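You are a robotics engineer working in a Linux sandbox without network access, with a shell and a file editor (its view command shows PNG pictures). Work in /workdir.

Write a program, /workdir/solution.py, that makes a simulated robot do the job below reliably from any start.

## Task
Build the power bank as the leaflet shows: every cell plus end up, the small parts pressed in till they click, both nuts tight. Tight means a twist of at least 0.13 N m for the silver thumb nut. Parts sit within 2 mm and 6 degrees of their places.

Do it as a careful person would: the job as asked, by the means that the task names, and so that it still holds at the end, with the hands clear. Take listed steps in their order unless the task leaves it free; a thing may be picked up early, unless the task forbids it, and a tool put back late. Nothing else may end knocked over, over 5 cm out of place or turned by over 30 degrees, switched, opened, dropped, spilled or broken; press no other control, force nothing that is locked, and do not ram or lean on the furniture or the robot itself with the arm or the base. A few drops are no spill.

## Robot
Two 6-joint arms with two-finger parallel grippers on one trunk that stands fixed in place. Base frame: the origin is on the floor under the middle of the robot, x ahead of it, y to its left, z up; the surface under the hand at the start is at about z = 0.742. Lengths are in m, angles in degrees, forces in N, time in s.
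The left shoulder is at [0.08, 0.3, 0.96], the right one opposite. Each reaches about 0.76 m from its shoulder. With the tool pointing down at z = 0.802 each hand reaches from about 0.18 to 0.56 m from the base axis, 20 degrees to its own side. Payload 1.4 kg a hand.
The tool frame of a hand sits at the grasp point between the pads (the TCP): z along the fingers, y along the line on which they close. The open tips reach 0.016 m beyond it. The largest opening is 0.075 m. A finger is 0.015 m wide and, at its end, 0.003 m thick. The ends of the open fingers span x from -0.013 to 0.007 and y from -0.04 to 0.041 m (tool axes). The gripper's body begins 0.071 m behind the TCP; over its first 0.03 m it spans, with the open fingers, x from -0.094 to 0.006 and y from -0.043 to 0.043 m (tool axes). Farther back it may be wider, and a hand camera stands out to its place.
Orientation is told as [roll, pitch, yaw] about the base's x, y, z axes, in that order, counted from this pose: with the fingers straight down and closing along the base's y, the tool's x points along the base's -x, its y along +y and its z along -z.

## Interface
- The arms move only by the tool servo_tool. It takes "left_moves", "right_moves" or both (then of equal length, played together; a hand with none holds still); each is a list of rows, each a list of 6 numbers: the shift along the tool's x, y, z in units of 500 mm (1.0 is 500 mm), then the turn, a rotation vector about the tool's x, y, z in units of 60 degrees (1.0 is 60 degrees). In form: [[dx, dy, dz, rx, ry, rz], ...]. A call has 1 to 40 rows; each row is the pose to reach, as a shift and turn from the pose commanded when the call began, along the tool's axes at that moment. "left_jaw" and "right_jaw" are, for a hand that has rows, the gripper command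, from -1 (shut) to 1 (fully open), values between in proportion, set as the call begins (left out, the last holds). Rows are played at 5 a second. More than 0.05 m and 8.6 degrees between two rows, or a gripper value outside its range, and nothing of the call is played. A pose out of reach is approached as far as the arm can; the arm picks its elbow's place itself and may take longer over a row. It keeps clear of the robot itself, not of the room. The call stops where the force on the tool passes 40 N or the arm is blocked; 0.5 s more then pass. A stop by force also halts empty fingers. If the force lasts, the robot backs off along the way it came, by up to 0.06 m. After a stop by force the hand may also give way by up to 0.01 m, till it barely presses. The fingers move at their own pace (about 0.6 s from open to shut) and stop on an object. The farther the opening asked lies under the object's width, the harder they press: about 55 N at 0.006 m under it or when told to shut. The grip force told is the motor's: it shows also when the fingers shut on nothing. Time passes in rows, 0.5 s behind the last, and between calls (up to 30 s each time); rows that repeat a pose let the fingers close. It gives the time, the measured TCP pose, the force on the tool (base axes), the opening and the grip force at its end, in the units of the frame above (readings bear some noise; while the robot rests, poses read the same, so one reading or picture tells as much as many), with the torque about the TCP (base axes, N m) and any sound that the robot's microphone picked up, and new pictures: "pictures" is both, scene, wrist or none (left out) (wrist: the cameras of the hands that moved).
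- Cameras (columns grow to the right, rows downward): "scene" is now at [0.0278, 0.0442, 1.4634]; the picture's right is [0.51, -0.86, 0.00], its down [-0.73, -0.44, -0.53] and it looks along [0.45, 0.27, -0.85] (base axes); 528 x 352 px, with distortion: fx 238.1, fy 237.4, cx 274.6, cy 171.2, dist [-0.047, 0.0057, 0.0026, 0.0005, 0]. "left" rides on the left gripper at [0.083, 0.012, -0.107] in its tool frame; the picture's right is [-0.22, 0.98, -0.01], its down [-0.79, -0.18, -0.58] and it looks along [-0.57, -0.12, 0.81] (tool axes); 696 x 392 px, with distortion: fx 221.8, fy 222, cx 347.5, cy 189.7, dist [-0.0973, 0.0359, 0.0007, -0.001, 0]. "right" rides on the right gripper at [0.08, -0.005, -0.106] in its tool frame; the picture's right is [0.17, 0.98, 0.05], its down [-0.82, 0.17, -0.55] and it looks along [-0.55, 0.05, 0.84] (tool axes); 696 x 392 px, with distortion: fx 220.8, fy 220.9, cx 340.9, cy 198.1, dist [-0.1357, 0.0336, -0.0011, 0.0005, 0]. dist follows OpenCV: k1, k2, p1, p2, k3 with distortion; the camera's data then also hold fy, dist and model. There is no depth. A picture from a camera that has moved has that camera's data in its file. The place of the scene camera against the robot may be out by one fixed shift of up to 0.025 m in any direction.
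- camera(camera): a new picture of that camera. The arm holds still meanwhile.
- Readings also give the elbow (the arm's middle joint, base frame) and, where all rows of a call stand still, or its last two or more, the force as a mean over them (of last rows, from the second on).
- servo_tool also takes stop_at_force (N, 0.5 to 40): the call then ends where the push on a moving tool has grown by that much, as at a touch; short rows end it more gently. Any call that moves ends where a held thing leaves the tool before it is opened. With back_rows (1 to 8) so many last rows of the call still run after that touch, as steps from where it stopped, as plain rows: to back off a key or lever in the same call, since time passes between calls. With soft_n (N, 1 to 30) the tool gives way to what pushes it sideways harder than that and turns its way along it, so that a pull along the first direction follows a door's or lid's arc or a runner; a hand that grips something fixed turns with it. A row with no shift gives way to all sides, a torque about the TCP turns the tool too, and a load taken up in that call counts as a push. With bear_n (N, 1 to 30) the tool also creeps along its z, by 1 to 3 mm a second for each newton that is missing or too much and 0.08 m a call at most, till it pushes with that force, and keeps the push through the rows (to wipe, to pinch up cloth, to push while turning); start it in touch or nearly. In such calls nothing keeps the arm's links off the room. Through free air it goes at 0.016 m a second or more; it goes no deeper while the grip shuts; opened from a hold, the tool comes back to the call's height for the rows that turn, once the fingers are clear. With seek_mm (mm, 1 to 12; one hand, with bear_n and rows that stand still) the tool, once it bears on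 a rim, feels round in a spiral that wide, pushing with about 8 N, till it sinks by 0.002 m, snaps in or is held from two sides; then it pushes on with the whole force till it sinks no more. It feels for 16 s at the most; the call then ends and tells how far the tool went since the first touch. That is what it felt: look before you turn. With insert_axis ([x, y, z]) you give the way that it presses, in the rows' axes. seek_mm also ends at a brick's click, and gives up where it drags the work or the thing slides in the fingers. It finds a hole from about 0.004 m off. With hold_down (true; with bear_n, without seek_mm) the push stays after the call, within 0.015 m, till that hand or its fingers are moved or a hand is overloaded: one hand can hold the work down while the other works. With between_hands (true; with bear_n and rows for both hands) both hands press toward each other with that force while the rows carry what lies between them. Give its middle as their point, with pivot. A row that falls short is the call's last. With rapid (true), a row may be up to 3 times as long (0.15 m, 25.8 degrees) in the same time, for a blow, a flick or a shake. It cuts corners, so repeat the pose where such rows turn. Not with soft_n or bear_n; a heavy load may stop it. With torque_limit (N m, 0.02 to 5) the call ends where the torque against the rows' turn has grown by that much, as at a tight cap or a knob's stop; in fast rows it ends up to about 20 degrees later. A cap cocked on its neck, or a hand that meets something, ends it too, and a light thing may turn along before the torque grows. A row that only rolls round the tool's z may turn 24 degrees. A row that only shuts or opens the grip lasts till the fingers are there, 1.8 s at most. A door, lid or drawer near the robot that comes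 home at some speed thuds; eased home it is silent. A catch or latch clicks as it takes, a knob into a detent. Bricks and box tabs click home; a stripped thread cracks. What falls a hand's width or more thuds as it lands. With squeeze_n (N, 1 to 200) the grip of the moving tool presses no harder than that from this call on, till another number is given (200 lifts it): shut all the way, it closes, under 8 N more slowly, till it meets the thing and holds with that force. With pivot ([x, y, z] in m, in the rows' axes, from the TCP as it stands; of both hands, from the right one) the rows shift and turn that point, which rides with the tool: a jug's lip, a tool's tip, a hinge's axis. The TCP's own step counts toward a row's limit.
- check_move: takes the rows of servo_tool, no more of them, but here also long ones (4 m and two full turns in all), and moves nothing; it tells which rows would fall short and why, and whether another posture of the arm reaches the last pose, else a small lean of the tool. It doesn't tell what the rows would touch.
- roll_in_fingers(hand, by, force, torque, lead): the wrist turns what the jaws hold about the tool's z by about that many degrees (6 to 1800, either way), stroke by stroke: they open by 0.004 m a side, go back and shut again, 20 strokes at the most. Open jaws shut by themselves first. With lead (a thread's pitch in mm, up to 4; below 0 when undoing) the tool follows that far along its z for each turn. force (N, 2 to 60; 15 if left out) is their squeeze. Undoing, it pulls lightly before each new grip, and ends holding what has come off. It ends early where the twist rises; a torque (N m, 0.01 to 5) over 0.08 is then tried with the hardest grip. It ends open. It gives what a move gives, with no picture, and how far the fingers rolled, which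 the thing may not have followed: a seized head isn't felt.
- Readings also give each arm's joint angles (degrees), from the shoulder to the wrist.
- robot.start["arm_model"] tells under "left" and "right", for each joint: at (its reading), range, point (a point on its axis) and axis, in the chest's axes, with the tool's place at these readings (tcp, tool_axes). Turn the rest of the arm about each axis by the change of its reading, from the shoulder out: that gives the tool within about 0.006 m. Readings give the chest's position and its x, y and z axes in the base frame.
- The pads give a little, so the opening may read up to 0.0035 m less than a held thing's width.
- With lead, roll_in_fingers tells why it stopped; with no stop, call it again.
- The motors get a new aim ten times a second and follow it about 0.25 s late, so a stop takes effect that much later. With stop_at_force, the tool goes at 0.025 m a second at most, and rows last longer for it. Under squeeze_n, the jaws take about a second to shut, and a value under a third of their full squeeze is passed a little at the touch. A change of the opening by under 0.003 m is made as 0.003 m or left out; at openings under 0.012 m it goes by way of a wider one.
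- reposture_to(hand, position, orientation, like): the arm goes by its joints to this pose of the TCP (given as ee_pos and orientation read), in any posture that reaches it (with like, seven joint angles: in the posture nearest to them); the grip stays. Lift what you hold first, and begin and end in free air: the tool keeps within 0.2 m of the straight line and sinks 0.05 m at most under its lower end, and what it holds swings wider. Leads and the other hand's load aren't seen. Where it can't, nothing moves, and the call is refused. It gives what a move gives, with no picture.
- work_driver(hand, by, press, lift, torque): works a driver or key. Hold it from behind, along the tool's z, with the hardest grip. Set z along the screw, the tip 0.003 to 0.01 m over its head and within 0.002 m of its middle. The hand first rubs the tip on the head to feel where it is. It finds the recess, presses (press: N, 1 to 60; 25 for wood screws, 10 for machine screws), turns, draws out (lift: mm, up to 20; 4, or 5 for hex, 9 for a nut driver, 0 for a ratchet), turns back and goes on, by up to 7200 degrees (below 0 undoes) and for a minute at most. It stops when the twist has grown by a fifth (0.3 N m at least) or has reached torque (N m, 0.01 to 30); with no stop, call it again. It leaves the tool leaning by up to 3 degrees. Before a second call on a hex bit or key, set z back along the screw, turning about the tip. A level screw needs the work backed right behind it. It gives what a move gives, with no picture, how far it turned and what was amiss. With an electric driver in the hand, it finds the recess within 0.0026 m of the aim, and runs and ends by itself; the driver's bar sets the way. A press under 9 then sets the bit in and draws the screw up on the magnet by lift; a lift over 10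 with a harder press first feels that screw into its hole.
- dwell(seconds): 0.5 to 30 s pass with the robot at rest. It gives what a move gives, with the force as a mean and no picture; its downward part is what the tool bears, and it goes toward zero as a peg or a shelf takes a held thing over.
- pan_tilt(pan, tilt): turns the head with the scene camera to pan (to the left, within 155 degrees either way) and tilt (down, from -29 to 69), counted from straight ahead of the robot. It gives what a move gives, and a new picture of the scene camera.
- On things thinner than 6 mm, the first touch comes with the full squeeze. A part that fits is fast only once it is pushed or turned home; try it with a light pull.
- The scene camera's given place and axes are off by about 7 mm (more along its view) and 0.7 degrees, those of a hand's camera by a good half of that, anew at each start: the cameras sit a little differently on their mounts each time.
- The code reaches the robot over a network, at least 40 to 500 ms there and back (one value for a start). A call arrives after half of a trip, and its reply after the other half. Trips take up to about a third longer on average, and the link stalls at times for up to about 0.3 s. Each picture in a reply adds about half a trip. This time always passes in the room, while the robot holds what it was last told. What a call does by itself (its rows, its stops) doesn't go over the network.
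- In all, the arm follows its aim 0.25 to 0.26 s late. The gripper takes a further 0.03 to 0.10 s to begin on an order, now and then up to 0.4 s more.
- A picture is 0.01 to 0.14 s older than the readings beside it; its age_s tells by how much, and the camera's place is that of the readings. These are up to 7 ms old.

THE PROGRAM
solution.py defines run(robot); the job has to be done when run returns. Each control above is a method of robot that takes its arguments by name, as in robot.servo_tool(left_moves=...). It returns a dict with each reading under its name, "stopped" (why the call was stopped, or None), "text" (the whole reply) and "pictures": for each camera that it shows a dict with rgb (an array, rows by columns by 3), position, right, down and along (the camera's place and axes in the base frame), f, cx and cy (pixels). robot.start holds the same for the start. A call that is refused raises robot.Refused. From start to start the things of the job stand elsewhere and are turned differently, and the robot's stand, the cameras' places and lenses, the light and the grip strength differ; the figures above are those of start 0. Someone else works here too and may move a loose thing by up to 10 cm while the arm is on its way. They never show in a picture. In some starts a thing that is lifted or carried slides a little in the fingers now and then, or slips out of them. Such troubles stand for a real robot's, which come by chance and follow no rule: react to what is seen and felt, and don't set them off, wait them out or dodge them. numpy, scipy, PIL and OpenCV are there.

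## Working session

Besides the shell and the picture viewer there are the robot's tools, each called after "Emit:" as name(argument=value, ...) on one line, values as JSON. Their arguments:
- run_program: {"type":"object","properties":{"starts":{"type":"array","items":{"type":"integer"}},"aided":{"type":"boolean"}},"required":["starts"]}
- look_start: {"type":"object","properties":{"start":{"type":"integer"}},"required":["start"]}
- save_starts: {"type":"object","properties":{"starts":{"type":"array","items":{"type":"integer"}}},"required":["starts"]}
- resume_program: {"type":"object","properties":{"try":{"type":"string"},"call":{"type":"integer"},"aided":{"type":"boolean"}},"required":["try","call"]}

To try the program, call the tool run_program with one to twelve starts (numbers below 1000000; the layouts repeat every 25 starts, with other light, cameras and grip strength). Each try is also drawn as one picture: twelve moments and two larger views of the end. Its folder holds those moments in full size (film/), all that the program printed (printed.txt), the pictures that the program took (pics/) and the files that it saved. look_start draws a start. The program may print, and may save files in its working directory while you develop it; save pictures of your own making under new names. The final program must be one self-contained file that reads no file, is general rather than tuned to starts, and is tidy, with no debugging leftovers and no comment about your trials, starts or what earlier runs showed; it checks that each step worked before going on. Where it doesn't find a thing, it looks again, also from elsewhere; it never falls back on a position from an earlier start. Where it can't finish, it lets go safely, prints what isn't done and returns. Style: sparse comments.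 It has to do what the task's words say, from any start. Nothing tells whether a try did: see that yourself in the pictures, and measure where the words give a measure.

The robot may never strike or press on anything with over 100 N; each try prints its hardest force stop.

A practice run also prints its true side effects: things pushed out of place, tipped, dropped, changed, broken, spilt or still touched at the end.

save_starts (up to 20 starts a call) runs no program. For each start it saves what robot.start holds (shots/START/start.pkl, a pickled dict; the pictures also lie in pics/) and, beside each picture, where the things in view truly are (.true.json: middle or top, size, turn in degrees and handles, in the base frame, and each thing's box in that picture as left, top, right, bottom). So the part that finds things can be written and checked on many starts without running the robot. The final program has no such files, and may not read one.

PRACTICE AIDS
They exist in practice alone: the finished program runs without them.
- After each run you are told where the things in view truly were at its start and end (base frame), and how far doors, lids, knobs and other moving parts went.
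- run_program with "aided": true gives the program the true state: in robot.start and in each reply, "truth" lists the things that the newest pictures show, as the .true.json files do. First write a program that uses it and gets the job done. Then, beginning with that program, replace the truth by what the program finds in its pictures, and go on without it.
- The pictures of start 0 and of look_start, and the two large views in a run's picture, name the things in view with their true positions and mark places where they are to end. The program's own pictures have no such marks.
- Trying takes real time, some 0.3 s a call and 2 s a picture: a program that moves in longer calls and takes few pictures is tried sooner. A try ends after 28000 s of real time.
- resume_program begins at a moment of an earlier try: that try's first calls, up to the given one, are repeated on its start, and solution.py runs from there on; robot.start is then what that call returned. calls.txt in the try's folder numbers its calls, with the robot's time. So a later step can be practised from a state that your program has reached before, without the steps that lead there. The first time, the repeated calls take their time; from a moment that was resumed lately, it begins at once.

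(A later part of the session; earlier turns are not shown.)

```bash
cd /workdir && cat src/30_scene.py
```

```text
# ---------------------------------------------------------------- finding things

def table_tilt(points):
    """The rotation that makes the flat patches near each other lie level."""
    steps = (points[:, None] - points).reshape(-1, 3)
    steps, slope = steps[(norm(steps) < 0.12) & (abs(steps[:, 2]) < 4 * MM)], np.zeros(2)
    for tolerance in np.geomspace(2 * MM, 0.4 * MM, 40):
        weighted = steps[:, :2] * np.exp(-((steps[:, 2] - steps[:, :2] @ slope) / tolerance) ** 2 / 2)[:, None]
        slope = np.linalg.solve(weighted.T @ steps[:, :2], weighted.T @ steps[:, 2])
    return Rotation.from_rotvec([-slope[1], slope[0], 0]).as_matrix()


def leaning_boards(points, level):
    """The leaflets, as solid slabs fitted to the landmarks above the table."""
    points, boards = points[points[:, 2] > level + 0.035], []
    while len(points) > 30 and len(boards) < 2:
        a, b, c = points[RANDOM.integers(len(points), size=(3, 400))]
        normals = unit(np.cross(b - a, c - a))
        near = (abs(points @ normals.T - (a * normals).sum(1)) < 3 * MM) & (abs(abs(normals[:, 2]) - 0.5) < 0.3)
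        on = near[:, near.sum(0).argmax()]
        on &= norm(points - np.median(points[on], axis=0)) < 0.3
        if on.sum() < 25:
            break
        middle = points[on].mean(0)
        normal = np.linalg.svd(points[on] - middle, full_matrices=False)[2][2]
        normal = normal * np.sign(normal[2])
        if abs(normal[2] - 0.5) > 0.3:
            points = points[~on]
            continue
        side = unit(np.cross(UP, normal))
        T = pose(np.c_[side, np.cross(normal, side), normal], middle)
        left, right = np.percentile((points[on] - middle) @ side, (0.5, 99.5)) / MM
        boards.append(Thing(Shape("leaflet").solid(-250, 0, right - left + 24, 440, ((left + right) / 2, 0)), T))
        points = points[boards[-1].shape.distance(T, points) > 0.03]
    return boards


def fence(holder):
    """A bound short of the wall at the left end of the bench."""
    return Thing(Shape("wall").solid(-50, 750, 200, 1400, (640 * np.sign(holder.T[1, 0]), 0)), holder.T)


class Mosaic:
    """How well the views agree on colours and edges, at each place over the table."""

    PITCH, BORDER = 2.5 * MM, 50

    def __init__(self, views, low, high):
        self.views, self.maps = views, collections.OrderedDict()
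        self.grid = np.stack(np.meshgrid(*(np.arange(a, b, self.PITCH) for a, b in zip(low, high))), -1)

    def blend(self, z, values, power):
        coarse = self.grid[::4, ::4] + 1.5 * self.PITCH
        points, votes, total = np.dstack([coarse, np.full(coarse.shape[:2], z)]), 0, 4.0
        for view in self.views:
            uv, weight = (cv2.resize(a.astype("f"), None, fx=4, fy=4)[:len(self.grid), :self.grid.shape[1]]
                          for a in (view.project(points), norm(points - view.eye) ** -power))
            weight = np.atleast_3d(weight * (view.room(uv) > 0))
            votes, total = votes + weight * np.atleast_3d(values(view, uv)), total + weight
        return votes / total

    def layer(self, cue, z):
        z = round(z / (4 * MM)) * 4 * MM
        if (cue, z) not in self.maps:
            if cue in COLOURS:
                layer = self.blend(z, lambda view, uv: view.shows(cue, uv), 2)[..., 0]
            else:
                tone = np.log(self.blend(z, lambda view, uv: sample(view.rgb, uv) / view.calibration.white.astype("f"), 4) + 0.2)
                slope = cv2.Scharr(tone, -1, 1, 0, scale=1 / 32) + 1j * cv2.Scharr(tone, -1, 0, 1, scale=1 / 32)
                layer = (slope ** 2).sum(2) / ((abs(slope) ** 2).sum(2) + 0.002)
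            self.maps[cue, z] = np.pad(layer, self.BORDER)
            if len(self.maps) > 30:
                self.maps.popitem(last=False)
        self.maps.move_to_end((cue, z))
        return self.maps[cue, z]

    def at(self, cue, points):
        return sample(self.layer(cue, points[0, 2]), (points[:, :2] - self.grid[0, 0]) / self.PITCH + self.BORDER)

    def share(self, cue, points, weights=None):
        rows, columns = self.grid.shape[:2]
        cells = (points[:, :2] / self.PITCH).round().astype(int) + self.BORDER
        parts = (self.layer(cue, z)[v:v + rows, u:u + columns] for (u, v), z in zip(cells, points[:, 2]))
        return sum(parts if weights is None else map(np.multiply, parts, weights.tolist())).real / len(points)

    def candidates(self, shape, rests, count):
        """The likeliest poses of the shape, which lies as in one of the rests, turned about the vertical."""
        best, which, poses = np.zeros(self.grid.shape[:2], "f"), np.zeros(self.grid.shape[:2], int), []
        for rest in rests:
            spots = {colour: points for colour, points in shape.spots_seen(rest, rest[:3, 3] + UP).items() if colour != "dim"}
            edges, tangents, weights = shape.edges_seen(rest, rest[:3, 3] + 0.2 * UP)
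            few = np.s_[::len(edges) // 40 + 1]
            turns = 1 if shape.round and abs(rest[2, 2]) > 0.9 else 24 if Thing(shape, rest).radius < 0.03 else 60
            for angle in np.arange(turns if spots else 0) * 2 * np.pi / turns:
                T = spin(2, angle) @ rest
                shares = [self.share(colour, apply(T, points)) + 0.1 for colour, points in spots.items()]
                score = np.prod(shares, axis=0) ** (1 / len(shares)) - 0.1
                normals = tangents[few] @ T[:3, :3].T @ [1j, 1, 0]
                score *= 0.1 + np.maximum(self.share("edges", apply(T, edges[few]), normals ** 2 * weights[few] / weights.mean()), 0)
                which[score > best], best = len(poses), np.maximum(best, score)
                poses.append(T)
        v, u = np.nonzero((best == cv2.dilate(best, np.ones((9, 9)))) & (best > max(0.02, 0.2 * best.max())))
        cells = sorted(zip(v, u), key=best.__getitem__, reverse=True)[:count]
        return [Thing(shape, shift(*self.grid[cell]) @ poses[which[cell]], best[cell]) for cell in cells]


def resting(shape, R, z):
    return pose(R, (*-(R @ shape.bounds().mean(0))[:2], z + shape.reach(-R[2])))


def merit(thing):
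    return thing.rating * (1 if thing.upright else 0.9)


class Scene:
    """The table, the holder, the parts and what else stands about."""

    AREA = (0.1, -0.7), (0.85, 0.85)

    def __init__(self, views):
        self.views, self.shapes = list(views), make_shapes()
        self.things, self.risers, self.mistaken = [], [], []
        self.level, self.landmarks = rough_alignment(views), Landmarks()
        self.add_landmarks(views, UP, self.level + np.arange(-0.02, 0.036, 0.002))
        stand = about(np.array([0.5, 0, self.level]), table_tilt(self.landmarks.points))
        self.landmarks = Landmarks()
        for _, own in itertools.groupby(views, lambda view: view.calibration):
            find_fingers(list(own))
        for view in views:
            view.T, view.calibration.stand = stand @ view.T, stand
            view.mask_hand(2)
        self.add_landmarks(views, UP, self.level + np.arange(-0.02, 0.036, 0.002))
        facing = rot(2, -12 * DEG) @ rot(1, -55 * DEG) @ UP
        self.add_landmarks(views, facing, facing @ [0.75, 0, self.level] + np.arange(-0.15, 0.15, 0.003))
        self.boards = leaning_boards(self.landmarks.points, self.level)
        balance_white(views, self.level)

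    def add_landmarks(self, views, normal, depths):
        for view in views:
            nearest = sorted(self.views, key=lambda other: norm(other.eye - view.eye))
            self.landmarks.extend(view, nearest[1:11], normal, depths)
        for _ in range(2):
            self.landmarks.refine(self.views)

    def named(self, name):
        return [thing for thing in self.things if thing.shape.name == name]

    def loose(self, name=None):
        return [t for t in self.things if t.shape.name in ([name] if name else PARTS) and t not in self.stack]

    def clearance(self, balls, skip=(), table=True, room=0.03):
        if table:
            heights = balls @ [0, 0, 1, -1] - self.level
            low = balls[heights < room + 0.02]
            to_clutter = self.clutter.query(low[:, :3], distance_upper_bound=0.08)[0] - low[:, 3] - 0.01
            room = min(heights.min(), to_clutter.min(initial=room))
        for thing in self.things + self.boards + self.risers:
            near = balls[norm(balls[:, :3] - thing.middle) - balls[:, 3] < thing.radius + room]
            if len(near) and thing not in skip:
                room = min(room, (thing.shape.distance(thing.T, near[:, :3]) - near[:, 3]).min())
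        return room

    def inside(self, points, skip):
        hit = np.zeros(points.shape[:-1], bool)
        for thing in {*self.things, *self.boards, *self.risers} - {skip}:
            near = norm(points - thing.middle) < thing.radius
            hit[near] |= thing.shape.distance(thing.T, points[near]) < 0
        return hit

    def free_spots(self, thing):
        """Places on the bare table and on the risers where the thing may be set down."""
        room = max(thing.shape.bounds()[1, :2]) * 0.8
        cells = np.argwhere(self.bare[::8, ::8] > room) * 8 * Mosaic.PITCH
        places = np.c_[self.AREA[0] + cells[:, ::-1], np.full(len(cells), self.level)]
        places = places[apply(inv(self.holder.T), places)[:, 1] > -0.25]
        places = [p for p in places if self.clearance(np.array([[*p, 0]]) + [0, 0, 0.01, 0], [thing], False, 1) > room + 0.015]
        places += [riser.T[:3, 3] for riser in self.risers if min(riser.radius / thing.radius, 1) > 0.3
                   and self.clearance(moved(riser.T, np.zeros((1, 4))), [thing, riser], False, 1) > 0.02]
        return pose(p=np.reshape(places, (-1, 3)))

    def map_table(self, mosaic):
        """Notes the bare table about the work, the risers, and where unknown things lie."""
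        table, mat = (mosaic.share(colour, np.array([[0, 0, self.level]])) for colour in ("table", "mat"))
        bare = (table > 0.6).astype(np.uint8)
        cells = [(thing.corners[:, :2] - self.AREA[0]) / mosaic.PITCH for thing in self.things]
        known = cv2.fillConvexPoly(0 * bare, cv2.convexHull(np.concatenate(cells).astype(np.int32)), 1)
        known = cv2.distanceTransform(1 - known, cv2.DIST_L2, 3) * mosaic.PITCH < 0.1
        self.bare = cv2.distanceTransform(bare * known, cv2.DIST_L2, 3) * mosaic.PITCH
        self.risers = [Thing(Shape("riser").solid(-9, 0, *1.15 * thing.shape.bounds()[1, :2] / MM), thing.T)
                       for thing in self.things if thing.T[2, 3] > self.level + 7 * MM and thing.shape.name in ON_RISERS]
        points = mosaic.grid[::4, ::4][cv2.blur(table + mat, (5, 5))[::4, ::4] < 0.25]
        points = np.c_[points, np.full(len(points), self.level + 0.01)]
        self.note_clutter(points[apply(inv(self.holder.T), points)[:, 0] > 0.25])

    def note_clutter(self, points):
        self.clutter = cKDTree(points[np.min([t.shape.distance(t.T, points) for t in self.things], axis=0) > 0.03])

    def track(self, base, views, **options):
        """Finds a part of the stack anew, farther afield if it is not about where it was, and moves the rest with it."""
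        before, others = base.T, [thing for thing in self.things if thing is not base]
        fit([base.doubt(0.7, 0.1, 0.01, 0.7)], views, others, **options)
        if base.agreement < 0.5:
            rival = Thing(base.shape, before).doubt(10, 0.1, 0.01, 7)
            search(rival, views, others, 800)
            fit([rival.doubt(1, 0.1, 0.01, 1)], views, others)
            trace("   astray", offset(before, rival.T)[[0, 1, 5]] / [MM, MM, DEG], round(base.agreement, 2), round(rival.agreement, 2))
            if rival.agreement > max(base.agreement + 0.15, 0.45):
                base.T = rival.T
        for thing in self.stack:
            if thing is not base:
                thing.T = base.T @ inv(before) @ thing.T

    def neighbours(self, thing, room=0.015):
        return [t for t in self.loose() if t is not thing and t.shape.distance(t.T, thing.middle) < thing.radius + room]

    def is_real(self, thing):
        """Whether the thing rests on something, and is neither a picture on a leaflet nor one that is known already."""
        lift = -thing.reach(-UP) - self.level
        return ((lift < 16 * MM or self.clearance(moved(thing.T, thing.shape.balls()), [thing, *self.boards], False) < 6 * MM)
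                and all(board.shape.distance(board.T, thing.middle - (0.05 if thing.small and lift > 3 * MM else 0.028) * board.T[:3, 2])
                        > -0.025 for board in self.boards)
                and all(norm(t.middle - thing.middle) > 0.01 for t in self.named(thing.shape.name) if t is not thing))

    def is_free(self, thing):
        """Whether the thing is clear of all that is known, and neither on nor under a loose part."""
        room = max(min(np.subtract(*thing.shape.bounds()[::-1])) / 2 - 3 * MM, MM)
        column = thing.middle + np.arange(-20, 21, 2)[:, None] * MM * UP
        return self.is_real(thing) and all(
            other.shape.distance(other.T, column if other in self.loose() else thing.middle).min() > room
            and norm(other.middle - thing.middle) > 8 * MM for other in self.things if other is not thing)

    def refine(self, thing, views, flat=3.0, height=2.5, tilt=1.0):
        others = [other for other in self.things if other.shape is not thing.shape or norm(other.middle - thing.middle) > 15 * MM]
        search(thing.doubt(flat, height, tilt, 7), views, others, 200 if tilt < 5 else 600)
        fit([thing.doubt(3, height, min(tilt, 3), 4)], views, others)
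        thing.rating = likeness(thing, views, others)(thing.T[None], 0)[0]
        return thing

    def seems_gone(self, thing, views):
        views = [view for view in best_views(views, thing, 4)
                 if norm(view.eye - thing.middle) < 0.4 and len(outline(view, thing, self.things)[0]) > 20]
        return len(views) > 1 and self.refine(Thing(thing.shape, thing.T), views).rating < 0.22 * thing.shape.plainness

    def identify(self, thing, views):
        """The best of all the ways in which the thing may lie about its place."""
        def evidence(trial, trust=1.0):
            surplus = trust * merit(trial) - 0.2 * shape.plainness
            return surplus * (sum((outline(view, trial, others)[2] ** 2).sum() for view in views) if surplus > 0 else 1)

        shape, found = thing.shape, [thing]
        jitter = pose(p=RANDOM.normal(0, [2 * MM + 0.05 * thing.radius] * 2 + [2 * MM], (40, 3)))
        floor = max(-thing.reach(-UP), self.level + MM)
        others = [other for other in self.things if other is not thing]
        for R in shape.lies:
            turns = spin(2, np.arange(1 if shape.round and abs(R[2, 2]) > 0.9 else 18) * 20 * DEG)
            trials = [Thing(shape, T) for T in shift(*thing.middle[:2]) @ turns @ resting(shape, R, floor)]
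            ratings = [likeness(trial, views[:3], others)(jitter @ trial.T, 1.5 * MM).max() for trial in trials]
            found += [self.refine(trials[k], views, 3 + 50 * thing.radius) for k in np.argsort(ratings)[-2:]]
        found.sort(key=evidence, reverse=True)
        leaning = [self.refine(Thing(shape, trial.T), views, 3, 4, 10) for trial in found[:3]]
        best = max(leaning, key=evidence)
        trace(" lies", thing, [(round(np.arccos(min(t.T[2, 2], 1)) / DEG), round(100 * t.rating), round(evidence(t))) for t in found[:4] + leaning])
        return best if evidence(best, 0.85) > evidence(found[0]) else found[0]

    def open_share(self, thing, mosaic):
        """How much of what lies around the thing is table, mat, wood or something known, less what is black."""
        ring, ways = apply(thing.T, thing.shape.balls()[:, :3]), compass(24)
        reach = ((ring - thing.middle) @ ways.T).max(0) + np.tile([8, 18], 12) * MM
        ring = (*thing.middle[:2], ring[:, 2].min()) + ways * reach[:, None]
        known = np.min([other.shape.distance(other.T, ring) for other in self.things + self.boards], axis=0) < 6 * MM
        bare = np.minimum(sum(mosaic.at(colour, ring) for colour in ("table", "mat", "wood")) / 0.7, 1)
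        return np.where(known, 1, bare - mosaic.at("black", ring)).mean()

    def nearness(self, thing):
        """Less than one for a pale thing far from the work, where much else looks like it."""
        return np.interp(norm(thing.middle - self.holder.middle), (0.38, 0.55), (1, 0.5 if thing.shape.plainness < 1 else 0.9))

    def credit(self, thing):
        """Less than one where such a thing is unlikely, or has been looked for in vain."""
        in_vain = sum(other.shape is thing.shape and norm(other.middle - thing.middle) < 0.02 for other in self.mistaken)
        return self.nearness(thing) * 0.85 ** in_vain

    def candidates(self, mosaic, name, wanted, any_lie):
        shape, tops = self.shapes[name], [round((thing.corners[:, 2].max() - self.level) / MM) for thing in self.stack]
        lifts = [11.5] if name in ON_RISERS else [0] if name in ("rack", "sleeve") else [1, 5]
        rests = [resting(shape, R, self.level + lift * MM) for R in shape.lies[:4 if any_lie else 1]
                 for lift in ({*lifts, 1, 6, 18, tops[0], max(tops)} if any_lie else lifts)]
        trials = [t for t in mosaic.candidates(shape, rests, 160) if norm(t.middle - self.holder.middle) < 0.65 and self.is_free(t)]
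        trials.sort(key=lambda thing: -thing.rating * self.credit(thing))
        scores, found = [thing.rating * self.credit(thing) for thing in trials[:60 if name == "nut" else 12]], []
        for thing, score in zip(trials, scores):
            trust, views = min(score / min(scores[:wanted]) + 0.2 + (name == "nut"), 1), best_views(mosaic.views, thing, 7)
            if len(views) > 1 and trust > 0.7 and self.is_free(self.refine(thing, views, 3 + 50 * thing.radius, 4 if any_lie else 2.5)):
                found.append((thing, trust * self.credit(thing) * min(self.open_share(thing, mosaic) + 0.15, 1)))
            if name == "nut" and sum(merit(thing) * trust > 0.42 for thing, trust in found) > wanted - (len(found) > 11):
                break
        found.sort(key=lambda item: -merit(item[0]) * item[1])
        for thing, trust in found[:wanted + 1]:
            if any_lie or thing.small:
                thing = self.identify(thing, best_views(mosaic.views, thing, 7))
            thing.rating *= min(trust, self.open_share(thing, mosaic) + 0.15)
            yield thing

    def missing(self):
        return {name: count - len(self.named(name)) for name, count in {"rack": 1, **PARTS}.items() if count > len(self.named(name))}

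    def find_parts(self, mosaic, any_lie=False, least=0.25):
        """Adds the missing things that the mosaic's views show, and returns them."""
        known = len(self.things)
        for name, wanted in self.missing().items():
            found = sorted(self.candidates(mosaic, name, wanted, any_lie), key=merit, reverse=True)
            trace("found", [(t, round(100 * merit(t))) for t in found])
            for thing in found:
                plain = merit(thing) / thing.shape.plainness ** any_lie > least + 0.05 * (not thing.upright)
                if plain and name in self.missing() and self.is_free(thing):
                    self.things.append(thing)
        return self.things[known:]

    def find_holder(self, mosaic):
        shape, best = self.shapes["holder in jig"], (0.3, None, None)
        rests = [shift(z=self.level + z) for z in np.arange(-12, 12, 4) * MM]
        for trial, scale in itertools.product(mosaic.candidates(shape, rests, 3), (0.95 * MM, MM, 1.05 * MM)):
            shape.scale, thing = scale, Thing(shape, trial.T)
            views = best_views(mosaic.views, thing, 6)
            best = max(best, (search(thing.doubt(3, 4, 0.05, 4), views), thing, scale), key=lambda item: item[0])
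        trace("holder", best)
        if best[1] is None:
            raise Trouble("the cell holder is not to be seen")
        _, both, shape.scale = best
        mosaic.maps.clear()
        views = best_views(mosaic.views, both, 14)
        fit([both.doubt(3, 3, 0.05, 3)], views, (), (3, 2, 2, 1.5), rescale=True)
        for other in self.shapes.values():
            other.scale = shape.scale
        self.level = both.T[2, 3] - 7.5 * shape.scale
        self.holder, jig = (Thing(self.shapes[name], both.T).doubt(1, 0.2, 0.05, 1) for name in ("holder", "jig"))
        self.things, self.stack = [self.holder, jig], [self.holder]
        fit(self.things, views)
```

```bash
cd /workdir && cat src/40_arm.py src/50_rig.py
```

```text
# ---------------------------------------------------------------- moving an arm

SHOULDER_ONLY, WRIST_ONLY = np.eye(6)[1], np.arange(6) > 2


class Arm:
    """An arm driven joint by joint. Its angles are true ones, unless they are called readings."""

    STICTION = DEG * np.array([0.4, 1.0, -0.9, 0.65, 0.6, 0.55])
    DRAG = DEG * np.array([0.25, 0.8, 0.52, 0.47, 0.46, 0.42])
    STIFFNESS = np.array([75, 70, 70, 15, 10, 10])

    def __init__(self, robot, side):
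        self.robot, self.side, self.outward = robot, side, 1 if side == "left" else -1
        self.base = np.array([0.06, 0.3 * self.outward, 0.96])
        self.read(robot.start)
        self.command, self.aim = self.read_pose, self.reading
        self.calibration = Calibration(self.base, inv(self.read_pose) @ camera_pose(robot.start["pictures"][side]))
        self.lens = Lens(robot.start["pictures"][side])
        self.bias, self.residual = DEG * np.array([0, -0.25, 0, 0, 0, 0]), np.eye(4)
        self.held, self.grip, self.width, self.heard, self.view = None, None, 0.0, "", None
        self.rest, self.partner, self.sure_grip = self.reading, None, None

    def read(self, reply):
        angles, s = DEG * np.array(reply[self.side + "_joint angles"]), -self.outward
        self.reading = (angles[[0, 1, 3, 4, 5, 6]] - [0, 0, 0, 0, np.pi / 2, 0]) * [s, 1, 1, 1, s, s]
        R = Rotation.from_euler("xyz", reply[self.side + "_orientation"], degrees=True).as_matrix()
        self.read_pose = pose(R * [-1, 1, -1], reply[self.side + "_ee_pos"])
        self.gap = reply[self.side + "_finger_gap"]
        self.force, self.torque = np.array(reply[self.side + "_force"]), np.array(reply[self.side + "_ft_torque"])

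    @property
    def clicked(self):
        return "snap" in self.heard or "click" in self.heard

    @property
    def q(self):
        return self.reading + self.calibration.error(self.reading)

    @property
    def tool(self):
        return self.tool_at(self.q)

    @property
    def stand(self):
        return shift(*self.calibration.drift(self.reading)) @ self.calibration.stand

    def locate(self):
        self.residual = inv(self.stand @ forward(self.base, self.q)) @ self.view.tool

    def tool_at(self, q):
        return self.stand @ forward(self.base, q) @ self.residual

    def joints(self, T):
        return inverse(self.base, inv(self.stand) @ T @ inv(self.residual))

    def way(self, tools):
        """Joint angles for poses that the tool is to pass without a look, allowing for its drift."""
        drift = self.calibration.drift
        return self.joints(pose(p=drift(self.reading) - drift(self.reading + self.joints(tools) - self.q)) @ tools)

    def beside(self, centre, aside=55, distance=0.245, lean=10, turn=0, z=1.0):
        """The joints for a pose whose bearing lies outward of the centre's; left to itself, the pose of rest."""
        s = self.outward
        bearing = s * min(s * np.arctan2(*(centre - self.base)[1::-1]) + aside * DEG, (55 if distance < 0.25 else 40) * DEG)
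        place = (*(self.base + distance * rot(2, bearing)[:, 0])[:2], z)
        return self.joints(pose(tool_axes(bearing + s * turn * DEG, lean * DEG), place))

    def room(self, q):
        return np.minimum(joint_room(q), joint_room(q - self.calibration.values[:6]))

    def aim_for(self, q):
        return q - self.calibration.error(q - self.calibration.values[:6]) + self.bias

    def line(self, T, step=6 * MM):
        """Joint angles along a straight way of the tool."""
        move = offset(self.tool, T)
        count = int(max(norm(move[:3]), 0.15 * norm(move[3:])) / step) + 1
        return self.joints(self.tool @ nudges(np.linspace(0 * move, move, count + 1)[1:]))

    def towards(self, T):
        """The small joint step that brings the tool to the pose, damped where the arm is stretched."""
        weights = np.repeat([1, 0.15], 3)
        J = jacobian(self.base, self.q) * weights[:, None]
        error = (offset(self.tool, T).reshape(2, 3) @ self.tool[:3, :3].T).ravel() * weights
        return np.linalg.solve(J.T @ J + 0.025 ** 2 * np.eye(6), J.T @ error)

    def wrist_step(self, miss):
        """The small step of the wrist that best cancels the miss, a function of the joints."""
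        q = self.q
        J = np.array([(miss(q + step) - miss(q)) * 1000 for step in np.diag(WRIST_ONLY) / 1000]).T
        return np.linalg.solve(J.T @ J + 1e-4 * np.eye(6), -J.T @ miss(q))

    def swung(self, q, height):
        """The joints after the shoulder alone has raised the tool."""
        return q + SHOULDER_ONLY * height / jacobian(self.base, q)[2, 1]

    def yielding(self, q, point, force):
        """How far the aims must lie beyond the joints to exert the force at the point."""
        return force @ jacobian(self.base, q, point)[:3] / self.STIFFNESS

    def hand(self, gap=None, load=None):
        """Balls that cover the hand, its camera and a load, in the tool's frame."""
        shape, grip = load or (self.held and self.held.shape, self.grip)
        parts = [gripper_balls(round(self.gap if gap is None else gap, 3)), moved(self.calibration.mount, CAMERA_BALLS)]
        return np.concatenate(parts + ([moved(grip, shape.balls())] if shape else []))

    def balls(self, q, hand):
        T, joints, _ = chain(self.base, q)
        links = [np.c_[np.linspace(joints[k], joints[k + 1], 6), [radius] * 6] for k, radius in ((1, 0.06), (2, 0.06), (3, 0.05))]
        return moved(self.stand, np.concatenate(links + [moved(T @ self.residual, hand)]))

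    def play(self, aims, gap=None, **options):
        """Sends the motors through the given aims; returns why that was cut short, if it was."""
        steps, self.view = [(self.aim, self.command)], None
        for aim in aims:
            start, move = steps[-1][0], offset(steps[-1][1], forward(self.base, aim))
            count = int(max(norm(move[:3]) / 0.028, norm(move[3:]) / (8 * DEG), abs(aim - start)[:5].max() / (4 * DEG))) + 1
            steps += [(a, forward(self.base, a)) for a in np.linspace(start, aim, count + 1)[1:]]
        if gap is not None:
            options[self.side + "_jaw"] = float(np.clip(gap / 0.0375 - 1, -1, 1))
        for k in range(1, len(steps), 40):
            rows = [(offset(self.command, T) / np.repeat([0.5, 60 * DEG], 3)).tolist() for _, T in steps[k:k + 40]]
            reply = self.robot.servo_tool(**{self.side + "_moves": rows}, **options)
            self.aim, self.command = steps[k:k + 40][-1]
            self.read(reply)
            self.heard += str(reply.get("heard") or "")
            if reply["stopped"] or "out of reach" in reply["text"]:
                trace("STOP", reply["stopped"], reply["text"].partition("out of reach")[2][:150])
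                self.let_up(reply)
                return reply["stopped"] or f"the {self.side} arm fell short"
        return None

    def let_up(self, reply):
        """Commands the pose that is read, so that the command is known again."""
        for arm in (self, self.partner)[:2 if reply["stopped"] else 1]:
            arm.read(reply)
            arm.aim, arm.command = arm.reading, arm.read_pose
        with contextlib.suppress(self.robot.Refused):
            self.read(self.robot.reposture_to(hand=self.side, position=reply[self.side + "_ee_pos"],
                                              orientation=reply[self.side + "_orientation"],
                                              like=reply[self.side + "_joint angles"]))

    def trail(self, path):
        """Aims that lead the joints along the path in spite of their friction."""
        path = np.array([self.q, *path])
        leads = self.DRAG * np.tanh((path[1:] - path[np.maximum(np.arange(len(path) - 1) - 4, 0)]) / (0.3 * DEG))
        return [self.aim_for(q) - self.bias / 2 + lead for q, lead in zip(path[1:], leads)]

    def shiver(self, aim, joints=1.0, size=2.2, count=14):
        """A fading shiver, which leaves sticky joints at their aim."""
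        return [aim + k * self.STICTION * joints for k in np.linspace(size, 0.6, count) * (-1) ** np.arange(count)] + [aim]

    def stir(self, aim, size, count=24):
        """A trembling of all joints about the aim, by which a part finds its way in."""
        swell = size * np.sin(np.linspace(0.5, np.pi, count)) ** 0.5
        phases = np.arange(count)[:, None] * [1.3, 3.1, 2.6, 1.9, 1.5, 2.2] + RANDOM.uniform(0, 7, 6)
        return aim + swell[:, None] * np.sin(phases) * self.STICTION * [0.7, 1, 0.7, 1, 1, 1]

    def picture(self):
        picture = self.robot.camera(camera=self.side)["pictures"][self.side]
        return View(picture, self.calibration, self.reading, self.gap)


# ---------------------------------------------------------------- two arms in the room

class Rig:
    """Moves both arms clear of things and of each other, and looks with their cameras."""

    CRUISE, CHEST_EDGE = 0.135, (0.145, 0.965)
    # Bearing from the work, distance from the shoulder, lean, turn and height of the first looks.
    SURVEY = [(55, 0.30, 5, 0, 0.93), (45, 0.46, 30, -20, 0.96), (22, 0.50, 25, -60, 0.92), (10, 0.42, -10, -95, 0.92),
              (20, 0.33, 0, 0, 0.98), (0, 0.36, 10, 50, 0.92), (-8, 0.46, 15, 85, 0.92), (-20, 0.45, 25, 35, 0.96),
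              (0, 0.52, 40, 10, 0.925), (8, 0.40, 25, -10, 0.92)]

    def __init__(self, robot):
        self.robot, self.arms, self.scene = robot, [Arm(robot, side) for side in ("left", "right")], None
        self.arms[1].partner, self.arms[0].partner = self.arms
        self.lost, self.leads, self.unsure, self.focus, self.in_the_way = [], [], [], None, None

    def work_centre(self, ahead):
        """Roughly the middle of the work, which lies to the left of the large blue mat."""
        view = View(self.robot.camera(camera="scene")["pictures"]["scene"])
        tone = (view.rgb + 4.0) / np.median(view.rgb[100:250, 150:380] + 4.0, axis=(0, 1))
        v, u = np.nonzero((tone[..., 2] > 1.6 * tone[..., 0]) & (tone[..., 2] > 0.5))
        blue = view.on_level(np.c_[u, v], TABLE_GUESS)
        blue = blue[norm((blue - ahead)[:, :2]) < 0.45]
        if len(blue) < 300:
            return ahead
        mat = np.median(blue, axis=0)
        return mat + 0.2 * rot(2, 0.6 * np.arctan2(mat[1], mat[0]))[:, 1]

    def survey(self, centre, take):
        """Views from high over the whole work, which both arms take in turn from their rests."""
        views = []
        for arm in self.arms:
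            for place in self.SURVEY:
                arm.play([arm.aim_for(arm.beside(centre, *place))] * 3, gap=0.02)
                views.append(take(arm))
            arm.play([arm.aim_for(arm.rest)])
        return views

    def clearance(self, arm, q, hand, skip=()):
        balls = arm.balls(q, hand)
        from_chest = (norm(np.maximum(balls[6:, [0, 2]] - self.CHEST_EDGE, 0)) - balls[6:, 3]).min()
        return min(from_chest, self.scene.clearance(balls, (*skip, *(a.held for a in self.arms))))

    @staticmethod
    def distance_from(arm):
        """A function that tells how far sets of balls are from the arm."""
        theirs = arm.balls(arm.q, arm.hand())
        large, tree = theirs[theirs[:, 3] > 0.02], cKDTree(theirs[:, :3])

        def distance(points, radii):
            to_large = (cdist(points.reshape(-1, 3), large[:, :3]) - large[:, 3]).min(1).reshape(points.shape[:-1])
            return (np.minimum(to_large, tree.query(points, distance_upper_bound=0.13)[0] - 8 * MM) - radii).min(-1)

        return distance

    def apart(self, arm, hand):
        """A function that tells how far the arm would be from the other one."""
        distance, few = self.distance_from(arm.partner), np.r_[hand[::4], hand[hand[:, 3] > 0.02]]

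        def apart(q):
            balls = arm.balls(q, few)
            return distance(balls[:, :3], balls[:, 3])

        return apart

    def rise(self, arm, q, hand, skip=()):
        """A way up to the cruising height, as straight as reach and room allow."""
        path, wanted = [q], min(self.clearance(arm, q, hand, skip), 0.012)
        choices = sorted(itertools.product((1, 0.5), (0, 0.3, 0.7, 1.2, -0.5), (0, 0.6, -0.6), (0, 2, 4, -3)),
                         key=lambda c: 1 - c[0] + abs(c[1]) + 2 * abs(c[2]) + abs(c[3]) / 3)
        while len(path) < 25:
            T = arm.tool_at(path[-1])
            if (moved(T, hand) @ [0, 0, 1, -1]).min() > self.scene.level + self.CRUISE:
                break
            inward, step, best = unit((arm.base - T[:3, 3]) * [1, 1, 0]), min(4 + 2 * len(path), 20) * MM, (-9, None)
            side = np.cross(UP, inward)
            for up, back, aside, lean in choices:
                turn = about(T[:3, 3], cv2.Rodrigues(side * lean * step)[0])
                q = arm.joints(shift(*step * (up * UP + back * inward + aside * side)) @ turn @ T)
                if arm.room(q) >= min(arm.room(path[-1]), 2 * DEG):
                    best = max(best, (self.clearance(arm, q, hand, skip), q), key=lambda item: item[0])
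                    if best[0] > wanted - 0.5 * MM:
                        break
            if best[1] is None:
                best = wanted, path[-1] - 2 * step * SHOULDER_ONLY
            wanted = min(max(wanted, best[0] - 4 * MM), 0.012)
            path.append(best[1])
        return path

    def route(self, arm, goal, hand, skip, tight=False):
        """A free way for the arm, as the part that leaves the work and the rest, or None."""
        def between(a, b):
            return list(np.linspace(a, b, int(abs(b - a).max() / (2.4 * DEG)) + 2)[1:])

        def free(q):
            return (apart(q) > distance and (moved(arm.tool_at(q), hand) @ [0, 0, 1, -1]).min() > self.scene.level + 0.05
                    and self.clearance(arm, q, hand) > room)

        apart = self.apart(arm, hand)
        distance = min(0.045, apart(arm.q) - 2 * MM)
        up, down = (list(itertools.takewhile(lambda q: apart(q) > distance, self.rise(arm, q, balls, skip)))
                    for q, balls in ((arm.q, arm.hand()), (goal, hand)))
        if not down or not up:
            return None
        room = min(0.02, self.clearance(arm, up[-1], hand) - 2 * MM) if goal is arm.rest else 8 * MM if tight else 0.02
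        goals = [(q, down[:k][::-1]) for k, q in enumerate(down) if free(q)]
        tucked = [q + share * (arm.rest - q) * [0, 1, 1, 1, 1, 0] for q in (up[-1], down[-1]) for share in (0.2, 0.5, 1)]
        around = [q + RANDOM.normal(0, size * DEG, 6) for q in (up[-1], down[-1]) for size in np.linspace(4, 25, 15)]
        nodes = (goals or [(down[-1], down[:-1][::-1])]) + [(q, None) for q in tucked + around if arm.room(q) > 0 and free(q)]
        starts = [k for k, q in enumerate(up) if free(q)] or [len(up) - 1]
        queue, reached, order = [], set(), itertools.count()

        def expand(cost, first, path):
            for k, (q, _) in enumerate(nodes):
                total = cost + norm(q - (first + path)[-1])
                heapq.heappush(queue, (total + norm(q - goal), next(order), total, k, first, path))

        for k in starts:
            expand(norm(up[k] - up[0]), up[:k + 1], [])
        while queue:
            _, _, cost, k, first, path = heapq.heappop(queue)
            steps = between((first + path)[-1], nodes[k][0])
            if k not in reached and all(map(free, steps[:-1])):
                if nodes[k][1] is not None:
                    return first[1:], path + steps + nodes[k][1]
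                reached.add(k)
                expand(cost, first, path + steps)
        return None

    def travel(self, arm, goal, gap=None, skip=()):
        hand, other = arm.hand(gap), arm.partner
        way = self.route(arm, goal, hand, skip)
        if way is None and goal is not arm.rest:
            for mover in (other, arm)[::1 if self.route(other, other.rest, other.hand(), ()) else -1]:
                if way is None:
                    self.park(mover)
                    way = self.route(arm, goal, hand, skip)
            way = way or self.route(arm, goal, hand, skip, tight=True)
        if way is None:
            raise Trouble(f"the {arm.side} arm finds no free way")
        up, onward = way
        if up and gap is not None:
            self.follow(arm, arm.trail(up))
            up = []
        aims = arm.trail(up + onward)
        self.follow(arm, aims + aims[-1:], gap=gap)

    def follow(self, arm, aims, **options):
        arm.partner.view = None
        stopped = arm.play(aims, **options)
        if arm.held and arm.gap < 0.6 * arm.width:
            thing, arm.held = arm.held, None
            thing.T = arm.tool @ arm.grip
            self.lose(thing, "slipped out of the fingers")
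        if stopped:
            if "fell short" in stopped:
                self.in_the_way = arm if arm.partner.held else arm.partner
            raise Trouble(stopped)

    def lose(self, thing, how):
        self.scene.things.remove(thing)
        if not thing.dubious:
            self.leads += [(thing.shape.name, place) for place in (thing.middle, thing.origin) if place is not None]
        raise Trouble(f"the {thing} {how}")

    def make_room(self, arm, path):
        if min(map(self.apart(arm, arm.hand()), path)) < 0.04:
            self.park(arm.partner)

    def park(self, arm):
        self.travel(arm, arm.rest)

    def look(self, arm):
        """A placed view from where the arm stands; it also tells where the hand truly is."""
        if arm.view is None:
            view = arm.view = arm.picture()
            view.mask_hand(2)
            self.scene.landmarks.place(view)
            view.cov = view.cov + np.diag(np.repeat([0.05 * MM, 0.02 * DEG], 3) ** 2)
            if self.focus and view.support < 40:
                anchor(view, self.focus, [thing for thing in self.scene.things if thing is not self.focus])
            arm.locate()
        if arm.held:
            arm.held.T = arm.tool @ arm.grip
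        arm.view.hands = self.hand_planes(arm.partner)
        return arm.view

    @staticmethod
    def hand_planes(arm):
        camera = apply(arm.calibration.mount, corners((-0.024, -0.024, -0.04), (0.024, 0.07, 0))[[0, 2, 4, 6, 1, 3, 5, 7]])
        return hull_planes(apply(arm.tool, np.r_[hand_hulls(arm.gap), [camera]])) + [0, 0, 0, 0.5 * MM]

    def watch(self, arm, points, eyes=(), slopes=(25, 60), near=0.13, skip=()):
        """Brings the arm's camera to where it sees the points well, across the sight of the given eyes."""
        middle, lens, hand = points.mean(0), arm.lens, arm.hand()
        own = hull_planes(hand_hulls(arm.gap)) + [0, 0, 0, 8 * MM]
        solids = np.concatenate([self.hand_planes(arm.partner)] + [
            thing.shape.planes(thing.T) - [0, 0, 0, MM] for thing in self.scene.things
            if thing not in skip and norm(thing.middle - middle) < 0.15 + thing.radius])
        lean, turn, roll, distance, u, v = RANDOM.uniform((-15, -180, -25, near, 0.15, 0.12), (55, 180, 25, 0.4, 0.85, 0.85), (12000, 6)).T
        R = tool_axes(turn * DEG, lean * DEG, roll * DEG)
        sights = apply(arm.calibration.mount, unit(lens.rays(np.c_[u, v] * lens.size)) * distance[:, None])
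        tools = np.r_[[arm.tool], pose(R, middle - (R @ sights[..., None])[..., 0])]
        q, cameras = arm.joints(tools), tools @ arm.calibration.mount
        ways = cameras[:, :3, 3] - middle
        slope = np.arcsin(unit(ways)[:, 2]) / DEG
        worth = (arm.room(q) > 5 * DEG) * np.exp(-abs(slope - np.clip(slope, *slopes)) / 15) / np.maximum(norm(ways), near)
        for eye in eyes:
            worth *= norm(np.cross(unit(ways), unit(eye - middle)))
        worth *= (tools[:, 2, 3] > self.scene.level + 0.075) * np.where(np.arange(len(q)), 1, 1.5)
        best, apart, order = (0.0, None), self.apart(arm, hand), np.argsort(-worth)[:np.count_nonzero(worth)][:3000]
        few = np.r_[hand[::40], hand[hand[:, 3] > 0.02], [(*-HAND, 0.05)]]
        spots = apply(tools[order], few[:, :3])
        order = order[(self.distance_from(arm.partner)(spots, few[:, 3]) > 0.065 - 0.02 * (order == 0))
                      & ~self.scene.inside(spots - 0.02 * UP, None).any(-1)]
        for k in order[:500]:
            if worth[k] <= best[0]:
                break
            uv, eye = lens.project(apply(inv(cameras[k]), points)), cameras[k, :3, 3]
            seen = (abs(uv / lens.size - 0.5) < 0.45).all(1) & ~hidden(eye, points, solids)
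            seen &= ~hidden(arm.calibration.mount[:3, 3], apply(inv(tools[k]), points), own)
            if (worth[k] * seen.mean() > best[0] and self.clearance(arm, q[k], hand) > 0.025 - 0.01 * (k == 0)
                    and apart(q[k]) > 0.06 - 0.015 * (k == 0)):
                best = worth[k] * seen.mean(), k
        if best[1] is None:
            return False
        if best[1]:
            self.travel(arm, q[best[1]])
        return True
```

```bash
cd /workdir && cat dev/ed.py && cat dev/tr.sh && ls | head -30 && ls -d tries/056* 2>/dev/null | head -20
```

```text
import glob
def sub(a,b,n=1):
    hits=[f for f in sorted(glob.glob('/workdir/src/*.py')) if a in open(f).read()]
    c=sum(open(f).read().count(a) for f in hits)
    if c!=n and n: print('!! FOUND',c,'of',a[:70].replace('\n','|'));return
    for f in hits: s=open(f).read();open(f,'w').write(s.replace(a,b))
def span(a,b,new):
    """replaces from a up to (not including) b"""
    hits=[f for f in sorted(glob.glob('/workdir/src/*.py')) if a in open(f).read()]
    if len(hits)!=1 or open(hits[0]).read().count(a)!=1: print('!! SPAN',hits,a[:60]);return
    s=open(hits[0]).read();i=s.index(a);j=s.index(b,i+1) if b else len(s);open(hits[0],'w').write(s[:i]+new+s[j:])
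#!/bin/bash
# tr.sh run from to [exclude regex]
awk -v a=$2 -v b=$3 '$1>=a && $1<=b' /workdir/runs/$1/trace.txt | grep -Ev "${4:-^$}" | sed -E 's/ +/ /g; s/\[ /[/g; s/ \]/]/g; s/([0-9]\.[0-9])[0-9] /\1 /g; s/([0-9]\.[0-9])[0-9]\]/\1]/g; s/array//g; s/np.float64//g' | cut -c1-${W:-170}
dev
mont.py
pics
runs
shots
solution.py
src
start0
tab.py
v
```

```bash
cd /workdir && cat src/25_fit.py | sed -n 1,176p; grep -n "class Thing" -A48 src/05_shape.py; grep -n "ON_RISERS" src/*
```

```text
# ---------------------------------------------------------------- fitting shapes to pictures

def nudges(twists):
    return pose(Rotation.from_rotvec(twists[:, 3:]).as_matrix(), twists[:, :3])


def blockers(view, thing, others):
    """The solids of all that may stand between the camera and the thing."""
    sight, planes = thing.middle - view.eye, [view.hands]
    for other in others:
        along = np.clip((other.middle - view.eye) @ sight / (sight @ sight), 0, 1)
        if other is not thing and norm(view.eye + along * sight - other.middle) < other.radius + along * thing.radius:
            planes.append(other.shape.planes(other.T) - [0, 0, 0, 0.3 * MM])
    return np.concatenate(planes)


def outline(view, thing, others):
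    """The edge points that the view should show, in the thing's frame, with their directions and weights."""
    points, tangents, weights = thing.shape.edges_seen(thing.T, view.eye)
    world = apply(thing.T, points)
    k = (view.room(view.project(world)) > 1) & ~hidden(view.eye, world, blockers(view, thing, others))
    return points[k], tangents[k], weights[k]


def across(view, T, points, tangents):
    uv = view.project(apply(T, points))
    along = unit(view.project(apply(T, points + 0.2 * MM * tangents)) - uv)
    return uv, along[..., ::-1] * [1, -1]


def edge_offsets(view, T, points, tangents, reach):
    """For each edge point: its pixel, the normal there, and how far along it the picture's edge lies."""
    uv, normals = across(view, T, points, tangents)
    along, steps = normals[:, ::-1] * [1, -1], np.arange(-reach - 1, reach + 1.1, 0.5)
    taps = uv[:, None, None] + steps[:, None, None] * normals[:, None, None] + [[-1], [0], [1]] * along[:, None, None]
    colours = sample(view.tone, taps, cv2.INTER_CUBIC)
    profile = colours.mean(2)
    slope = norm(profile[:, 2:] - profile[:, :-2])
    before, peak, after, steps = slope[:, :-2], slope[:, 1:-1], slope[:, 2:], steps[2:-2]
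    contrast = peak / (profile[:, 2:-2].mean(2) + 0.25)
    valid = (peak > before) & (peak >= after) & (contrast > 0.03)
    valid &= peak > 0.7 * norm(colours[:, 2:-2, 2] - colours[:, 2:-2, 0])
    # A picture's edge belongs to the nearest of the shape's edges.
    apart = points - points[:, None]
    lengthwise = (apart * tangents[:, None]).sum(-1)
    gaps = uv @ normals.T - (uv * normals).sum(1)
    beside = ((abs(uv @ along.T - (uv * along).sum(1)) < 2.5).T & (abs(normals @ normals.T) > 0.9)
              & (norm(apart) ** 2 - lengthwise ** 2 > (0.9 * MM) ** 2))
    left, right = (np.where(beside & (side * gaps.T > 0), side * gaps.T, 99).min(1, initial=99) for side in (-1, 1))
    merit = valid * contrast / (contrast + 0.1) * np.exp(-(steps / reach) ** 2)
    merit *= (steps > -left[:, None] / 2) & (steps < right[:, None] / 2)
    k = np.arange(len(uv)), merit.argmax(1)
    found = steps[k[1]] + 0.25 * (after[k] - before[k]) / np.maximum(2 * peak[k] - after[k] - before[k], 1e-6)
    sureness = (merit[k] > 0) * contrast[k] / (contrast[k] + 0.06)
    return uv, normals, np.where(merit[k] > 0, found, 0), sureness, np.clip(np.minimum(left, right) / 2 - 0.8, 0.05, 1)


def fit(things, views, others=(), reaches=(3, 2, 1.5), loose_views=False, rescale=False):
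    """Moves the things, and the views if they are loose, within their doubt till the edges agree."""
    bodies = list(things) + (list(views) if loose_views else [])
    starts, size = [body.T for body in bodies], 6 * len(bodies)
    prior = linalg.block_diag(*[np.linalg.inv(body.cov) for body in bodies], 1e3 if rescale else 1e14)
    for reach in reaches:
        groups = []
        for thing, view in itertools.product(things, views):
            points, tangents, weights = outline(view, thing, {*others, *things})
            if len(points) > 3:
                uv, normals, found, sureness, plain = edge_offsets(view, thing.T, points, tangents, reach)
                groups.append((thing, view, points / thing.shape.scale, uv + normals * found[:, None], normals,
                               weights * plain, sureness))
        for _ in range(3):
            H = prior.copy()
            g = prior @ np.r_[np.concatenate([offset(start, body.T) for start, body in zip(starts, bodies)]), 0]
            tally = {thing: np.array([0, 1e-9]) for thing in things}
            for thing, view, points, goals, normals, weights, sureness in groups:
                world = apply(thing.T, points * thing.shape.scale)
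                error = ((view.project(world) - goals) * normals).sum(1)
                pull = (view.slopes(world, MM * np.eye(3)) @ normals[..., None])[..., 0] / MM
                J = np.zeros((len(error), size + 1))
                J[:, -1] = (pull * (world - thing.T[:3, 3])).sum(1)
                for body, sign in ((thing, 1), (view, -1))[:1 + loose_views]:
                    own, k = sign * pull @ body.T[:3, :3], 6 * bodies.index(body)
                    J[:, k:k + 6] = np.c_[own, np.cross(apply(inv(body.T), world), own)]
                w = weights * sureness / (1 + (3 * error / reach) ** 2)
                w /= 0.25 ** 2 * (1 + w.sum() / 40)
                H, g = H + (J.T * w) @ J, g + (J.T * w) @ error
                tally[thing] += (weights * (sureness > 0) * (abs(error) < 0.8)).sum(), weights.sum()
            step = -np.linalg.solve(H, g)
            for body, twist in zip(bodies, step[:size].reshape(-1, 6)):
                body.T = body.T @ nudge(twist)
            for shape in {thing.shape for thing in things} if rescale else ():
                shape.scale *= 1 + step[-1]
    for k, thing in enumerate(things):
        thing.agreement = np.divide(*tally[thing])
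        thing.scatter = np.sqrt(np.diag(np.linalg.inv(H))[6 * k:6 * k + 6])


def likeness(thing, views, others, colour_weight=0.8):
    """A function that rates poses near the thing's present one by edges and colours."""
    sights = []
    for view in views:
        planes, spots = blockers(view, thing, others), {}
        for colour, points in thing.shape.spots_seen(thing.T, view.eye).items():
            world = apply(thing.T, points)
            shown = (view.room(view.project(world)) > 0) & ~hidden(view.eye, world, planes)
            if shown.any():
                spots[colour] = points[shown]
        points, tangents, weights = outline(view, thing, others)
        few = np.s_[::len(points) // 90 + 1]
        sights.append((view, points[few], tangents[few], weights[few] ** 2, spots))

    def rate(poses, slack):
        edges, total, colours = np.zeros(len(poses)), 8.0, collections.defaultdict(list)
        for view, points, tangents, weights, spots in sights:
            uv, normals = across(view, poses, points, tangents)
            x, y = normals[..., 0], normals[..., 1]
            field = sample(view.edge_field(slack * view.lens.f[0] / norm(thing.middle - view.eye)), uv)
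            edges += np.clip(field[..., 0] * (x * x - y * y) + field[..., 1] * 2 * x * y, 0, 1) @ weights
            total += weights.sum() * thing.shape.showing
            for colour, points in spots.items():
                colours[colour].append(view.shows(colour, view.project(apply(poses, points))))
        shares = [(shown.sum(1) + 1) / (shown.shape[1] + 1.3) for shown in map(np.hstack, colours.values())] or [0]
        return edges / total * (1 - colour_weight * (1 - np.prod(shares, axis=0) ** (1 / len(shares))))

    return rate


def search(thing, views, others=(), count=200, colour_weight=0.8):
    """Finds the best pose within the thing's doubt, from coarse to fine, and returns its rating."""
    rate, root = likeness(thing, views, others, colour_weight), np.linalg.cholesky(thing.cov)
    slack = max(norm(root[:3]).max(), 0.7 * thing.radius * norm(root[3:]).max())
    best, spread = np.zeros((1, 6)), 1.0
    while True:
        trials = np.r_[best, best[RANDOM.integers(len(best), size=count)] + spread * RANDOM.normal(size=(count, 6))]
        ratings = rate(thing.T @ nudges(trials @ root.T), 0.6 * slack * spread)
        best = trials[np.argsort(0.003 * norm(trials) ** 2 - ratings)[:count // 20]]
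        spread *= 0.55
        if slack * spread < 0.3 * MM:
            break
    thing.T = thing.T @ nudge(root @ best[0])
    return rate(thing.T[None], 0)[0]


def anchor(view, thing, others):
    """Corrects the pose of a view that shows few landmarks by a thing whose place is known."""
    trial, seen = Thing(thing.shape, thing.T), inv(thing.T) @ view.T
    trial.cov = adjoint(seen) @ view.cov @ adjoint(seen).T * (1 + 20 / (1 + view.support))
    if view.support < 12 and search(trial, [view], others, 400) > 0.3:
        view.T = thing.T @ inv(trial.T) @ view.T
    fit([Thing(thing.shape, thing.T).doubt(0.2, 0.1, 0.01, 0.2)], [view], others, loose_views=True)


def best_views(views, thing, count):
    box = thing.corners
    worth = np.array([(view.room(view.project(box)) > 0).mean() ** 2 * view.lens.f[0] / norm(view.eye - thing.middle)
                      for view in views])
    ways, chosen = unit(np.array([view.eye for view in views]) - thing.middle), []
    while len(chosen) < count and worth.max() > 0:
        chosen.append(views[worth.argmax()])
        worth = worth * np.minimum(norm(ways - ways[worth.argmax()]) / 0.6, 1) ** 0.3
    return chosen


def polarity(cell, views, others):
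    """Votes for the cell's top being its plus end, which has a reddish spot in a white ring; the other end is plain."""
    shifts, votes = np.array(list(itertools.product(np.arange(-2, 2.1, 0.8), repeat=3))) * [1, 1, 2], 0.0
    for view, end in itertools.product(views, (1, -1)):
        pattern = np.r_[1.2 * compass(4), 5.7 * compass(8)] + (32.5 + 32.5 * end) * UP
        disc, discs = (apply(cell.T, cell.shape.scale * (pattern + by)) for by in (0, shifts[:, None]))
        size = end * unit(view.eye - disc[0]) @ cell.T[:3, 2] * view.lens.f[0] * MM / norm(view.eye - disc[0])
        if size > 0.42 and view.room(view.project(disc)).all() and not hidden(view.eye, disc, blockers(view, cell, others)).any():
            tint = np.log(sample(view.tone, view.project(discs)) + 0.06) @ [1, -1.5, 0]
            votes += end * size * np.clip(10 * (tint[:, :4].mean(1) - tint[:, 4:].max(1)).max() - 1.7, -1, 2)
    return votes
218:class Thing:
219-    def __init__(self, shape, T, rating=1.0):
220-        self.shape, self.T, self.cov, self.rating = shape, T, None, rating
221-        self.reviewed, self.dubious, self.origin = False, False, None
222-
223-    def __repr__(self):
224-        return self.shape.name
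225-
226-    @property
227-    def middle(self):
228-        return apply(self.T, np.add(*self.shape.bounds()) / 2)
229-
230-    @property
231-    def corners(self):
232-        return apply(self.T, corners(*self.shape.bounds()))
233-
234-    @property
235-    def upright(self):
236-        return self.T[2, 2] > 0.9
237-
238-    @property
239-    def radius(self):
240-        return norm(np.subtract(*self.shape.bounds())) / 2
241-
242-    @property
243-    def small(self):
244-        return self.radius < 0.025
245-
246-    def reach(self, way):
247-        return self.T[:3, 3] @ way + self.shape.reach(way @ self.T[:3, :3])
248-
249-    def doubt(self, flat, height, tilt, turn):
250-        """Sets how far the pose may be off, in millimetres and degrees about the vertical."""
251-        R = np.kron(np.eye(2), self.T[:3, :3])
252-        self.cov = R.T @ np.diag(np.r_[MM * np.array([flat, flat, height]), DEG * np.array([tilt, tilt, turn])] ** 2) @ R
253-        return self
254-
255-
256-# Sections through a finger along the tool's z: z, back x, front x, thickness.
257-FINGER = MM * np.array([[14.2, -6.5, 6.5, 3], [0, -20, 6.5, 5], [-16, -35, 6.5, 8], [-31, -50, 6.5, 14],
258-                        [-44, -70, 6.5, 19.5], [-52, -92, 6.5, 22], [-72, -92, 6.5, 22]])
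259-PALM = MM * np.array([[[-96, -45, -105], [8, 45, -70]], [[-75, -45, -72], [-10, 45, -60]],
260-                      [[-80, -36, -200], [-8, 36, -105]]])
261-
262-
263-def hand_hulls(gap):
264-    """The palm and the fingers as six-sided solids, each given by its corners."""
265-    hulls = [corners(*box)[[0, 2, 4, 6, 1, 3, 5, 7]] for box in PALM]
266-    for side in (-1, 1):
src/05_shape.py:144:ON_RISERS = "contact plate", "top plate", "charge board", "lamp chip"
src/30_scene.py:192:                       for thing in self.things if thing.T[2, 3] > self.level + 7 * MM and thing.shape.name in ON_RISERS]
src/30_scene.py:287:        lifts = [11.5] if name in ON_RISERS else [0] if name in ("rack", "sleeve") else [1, 5]
```

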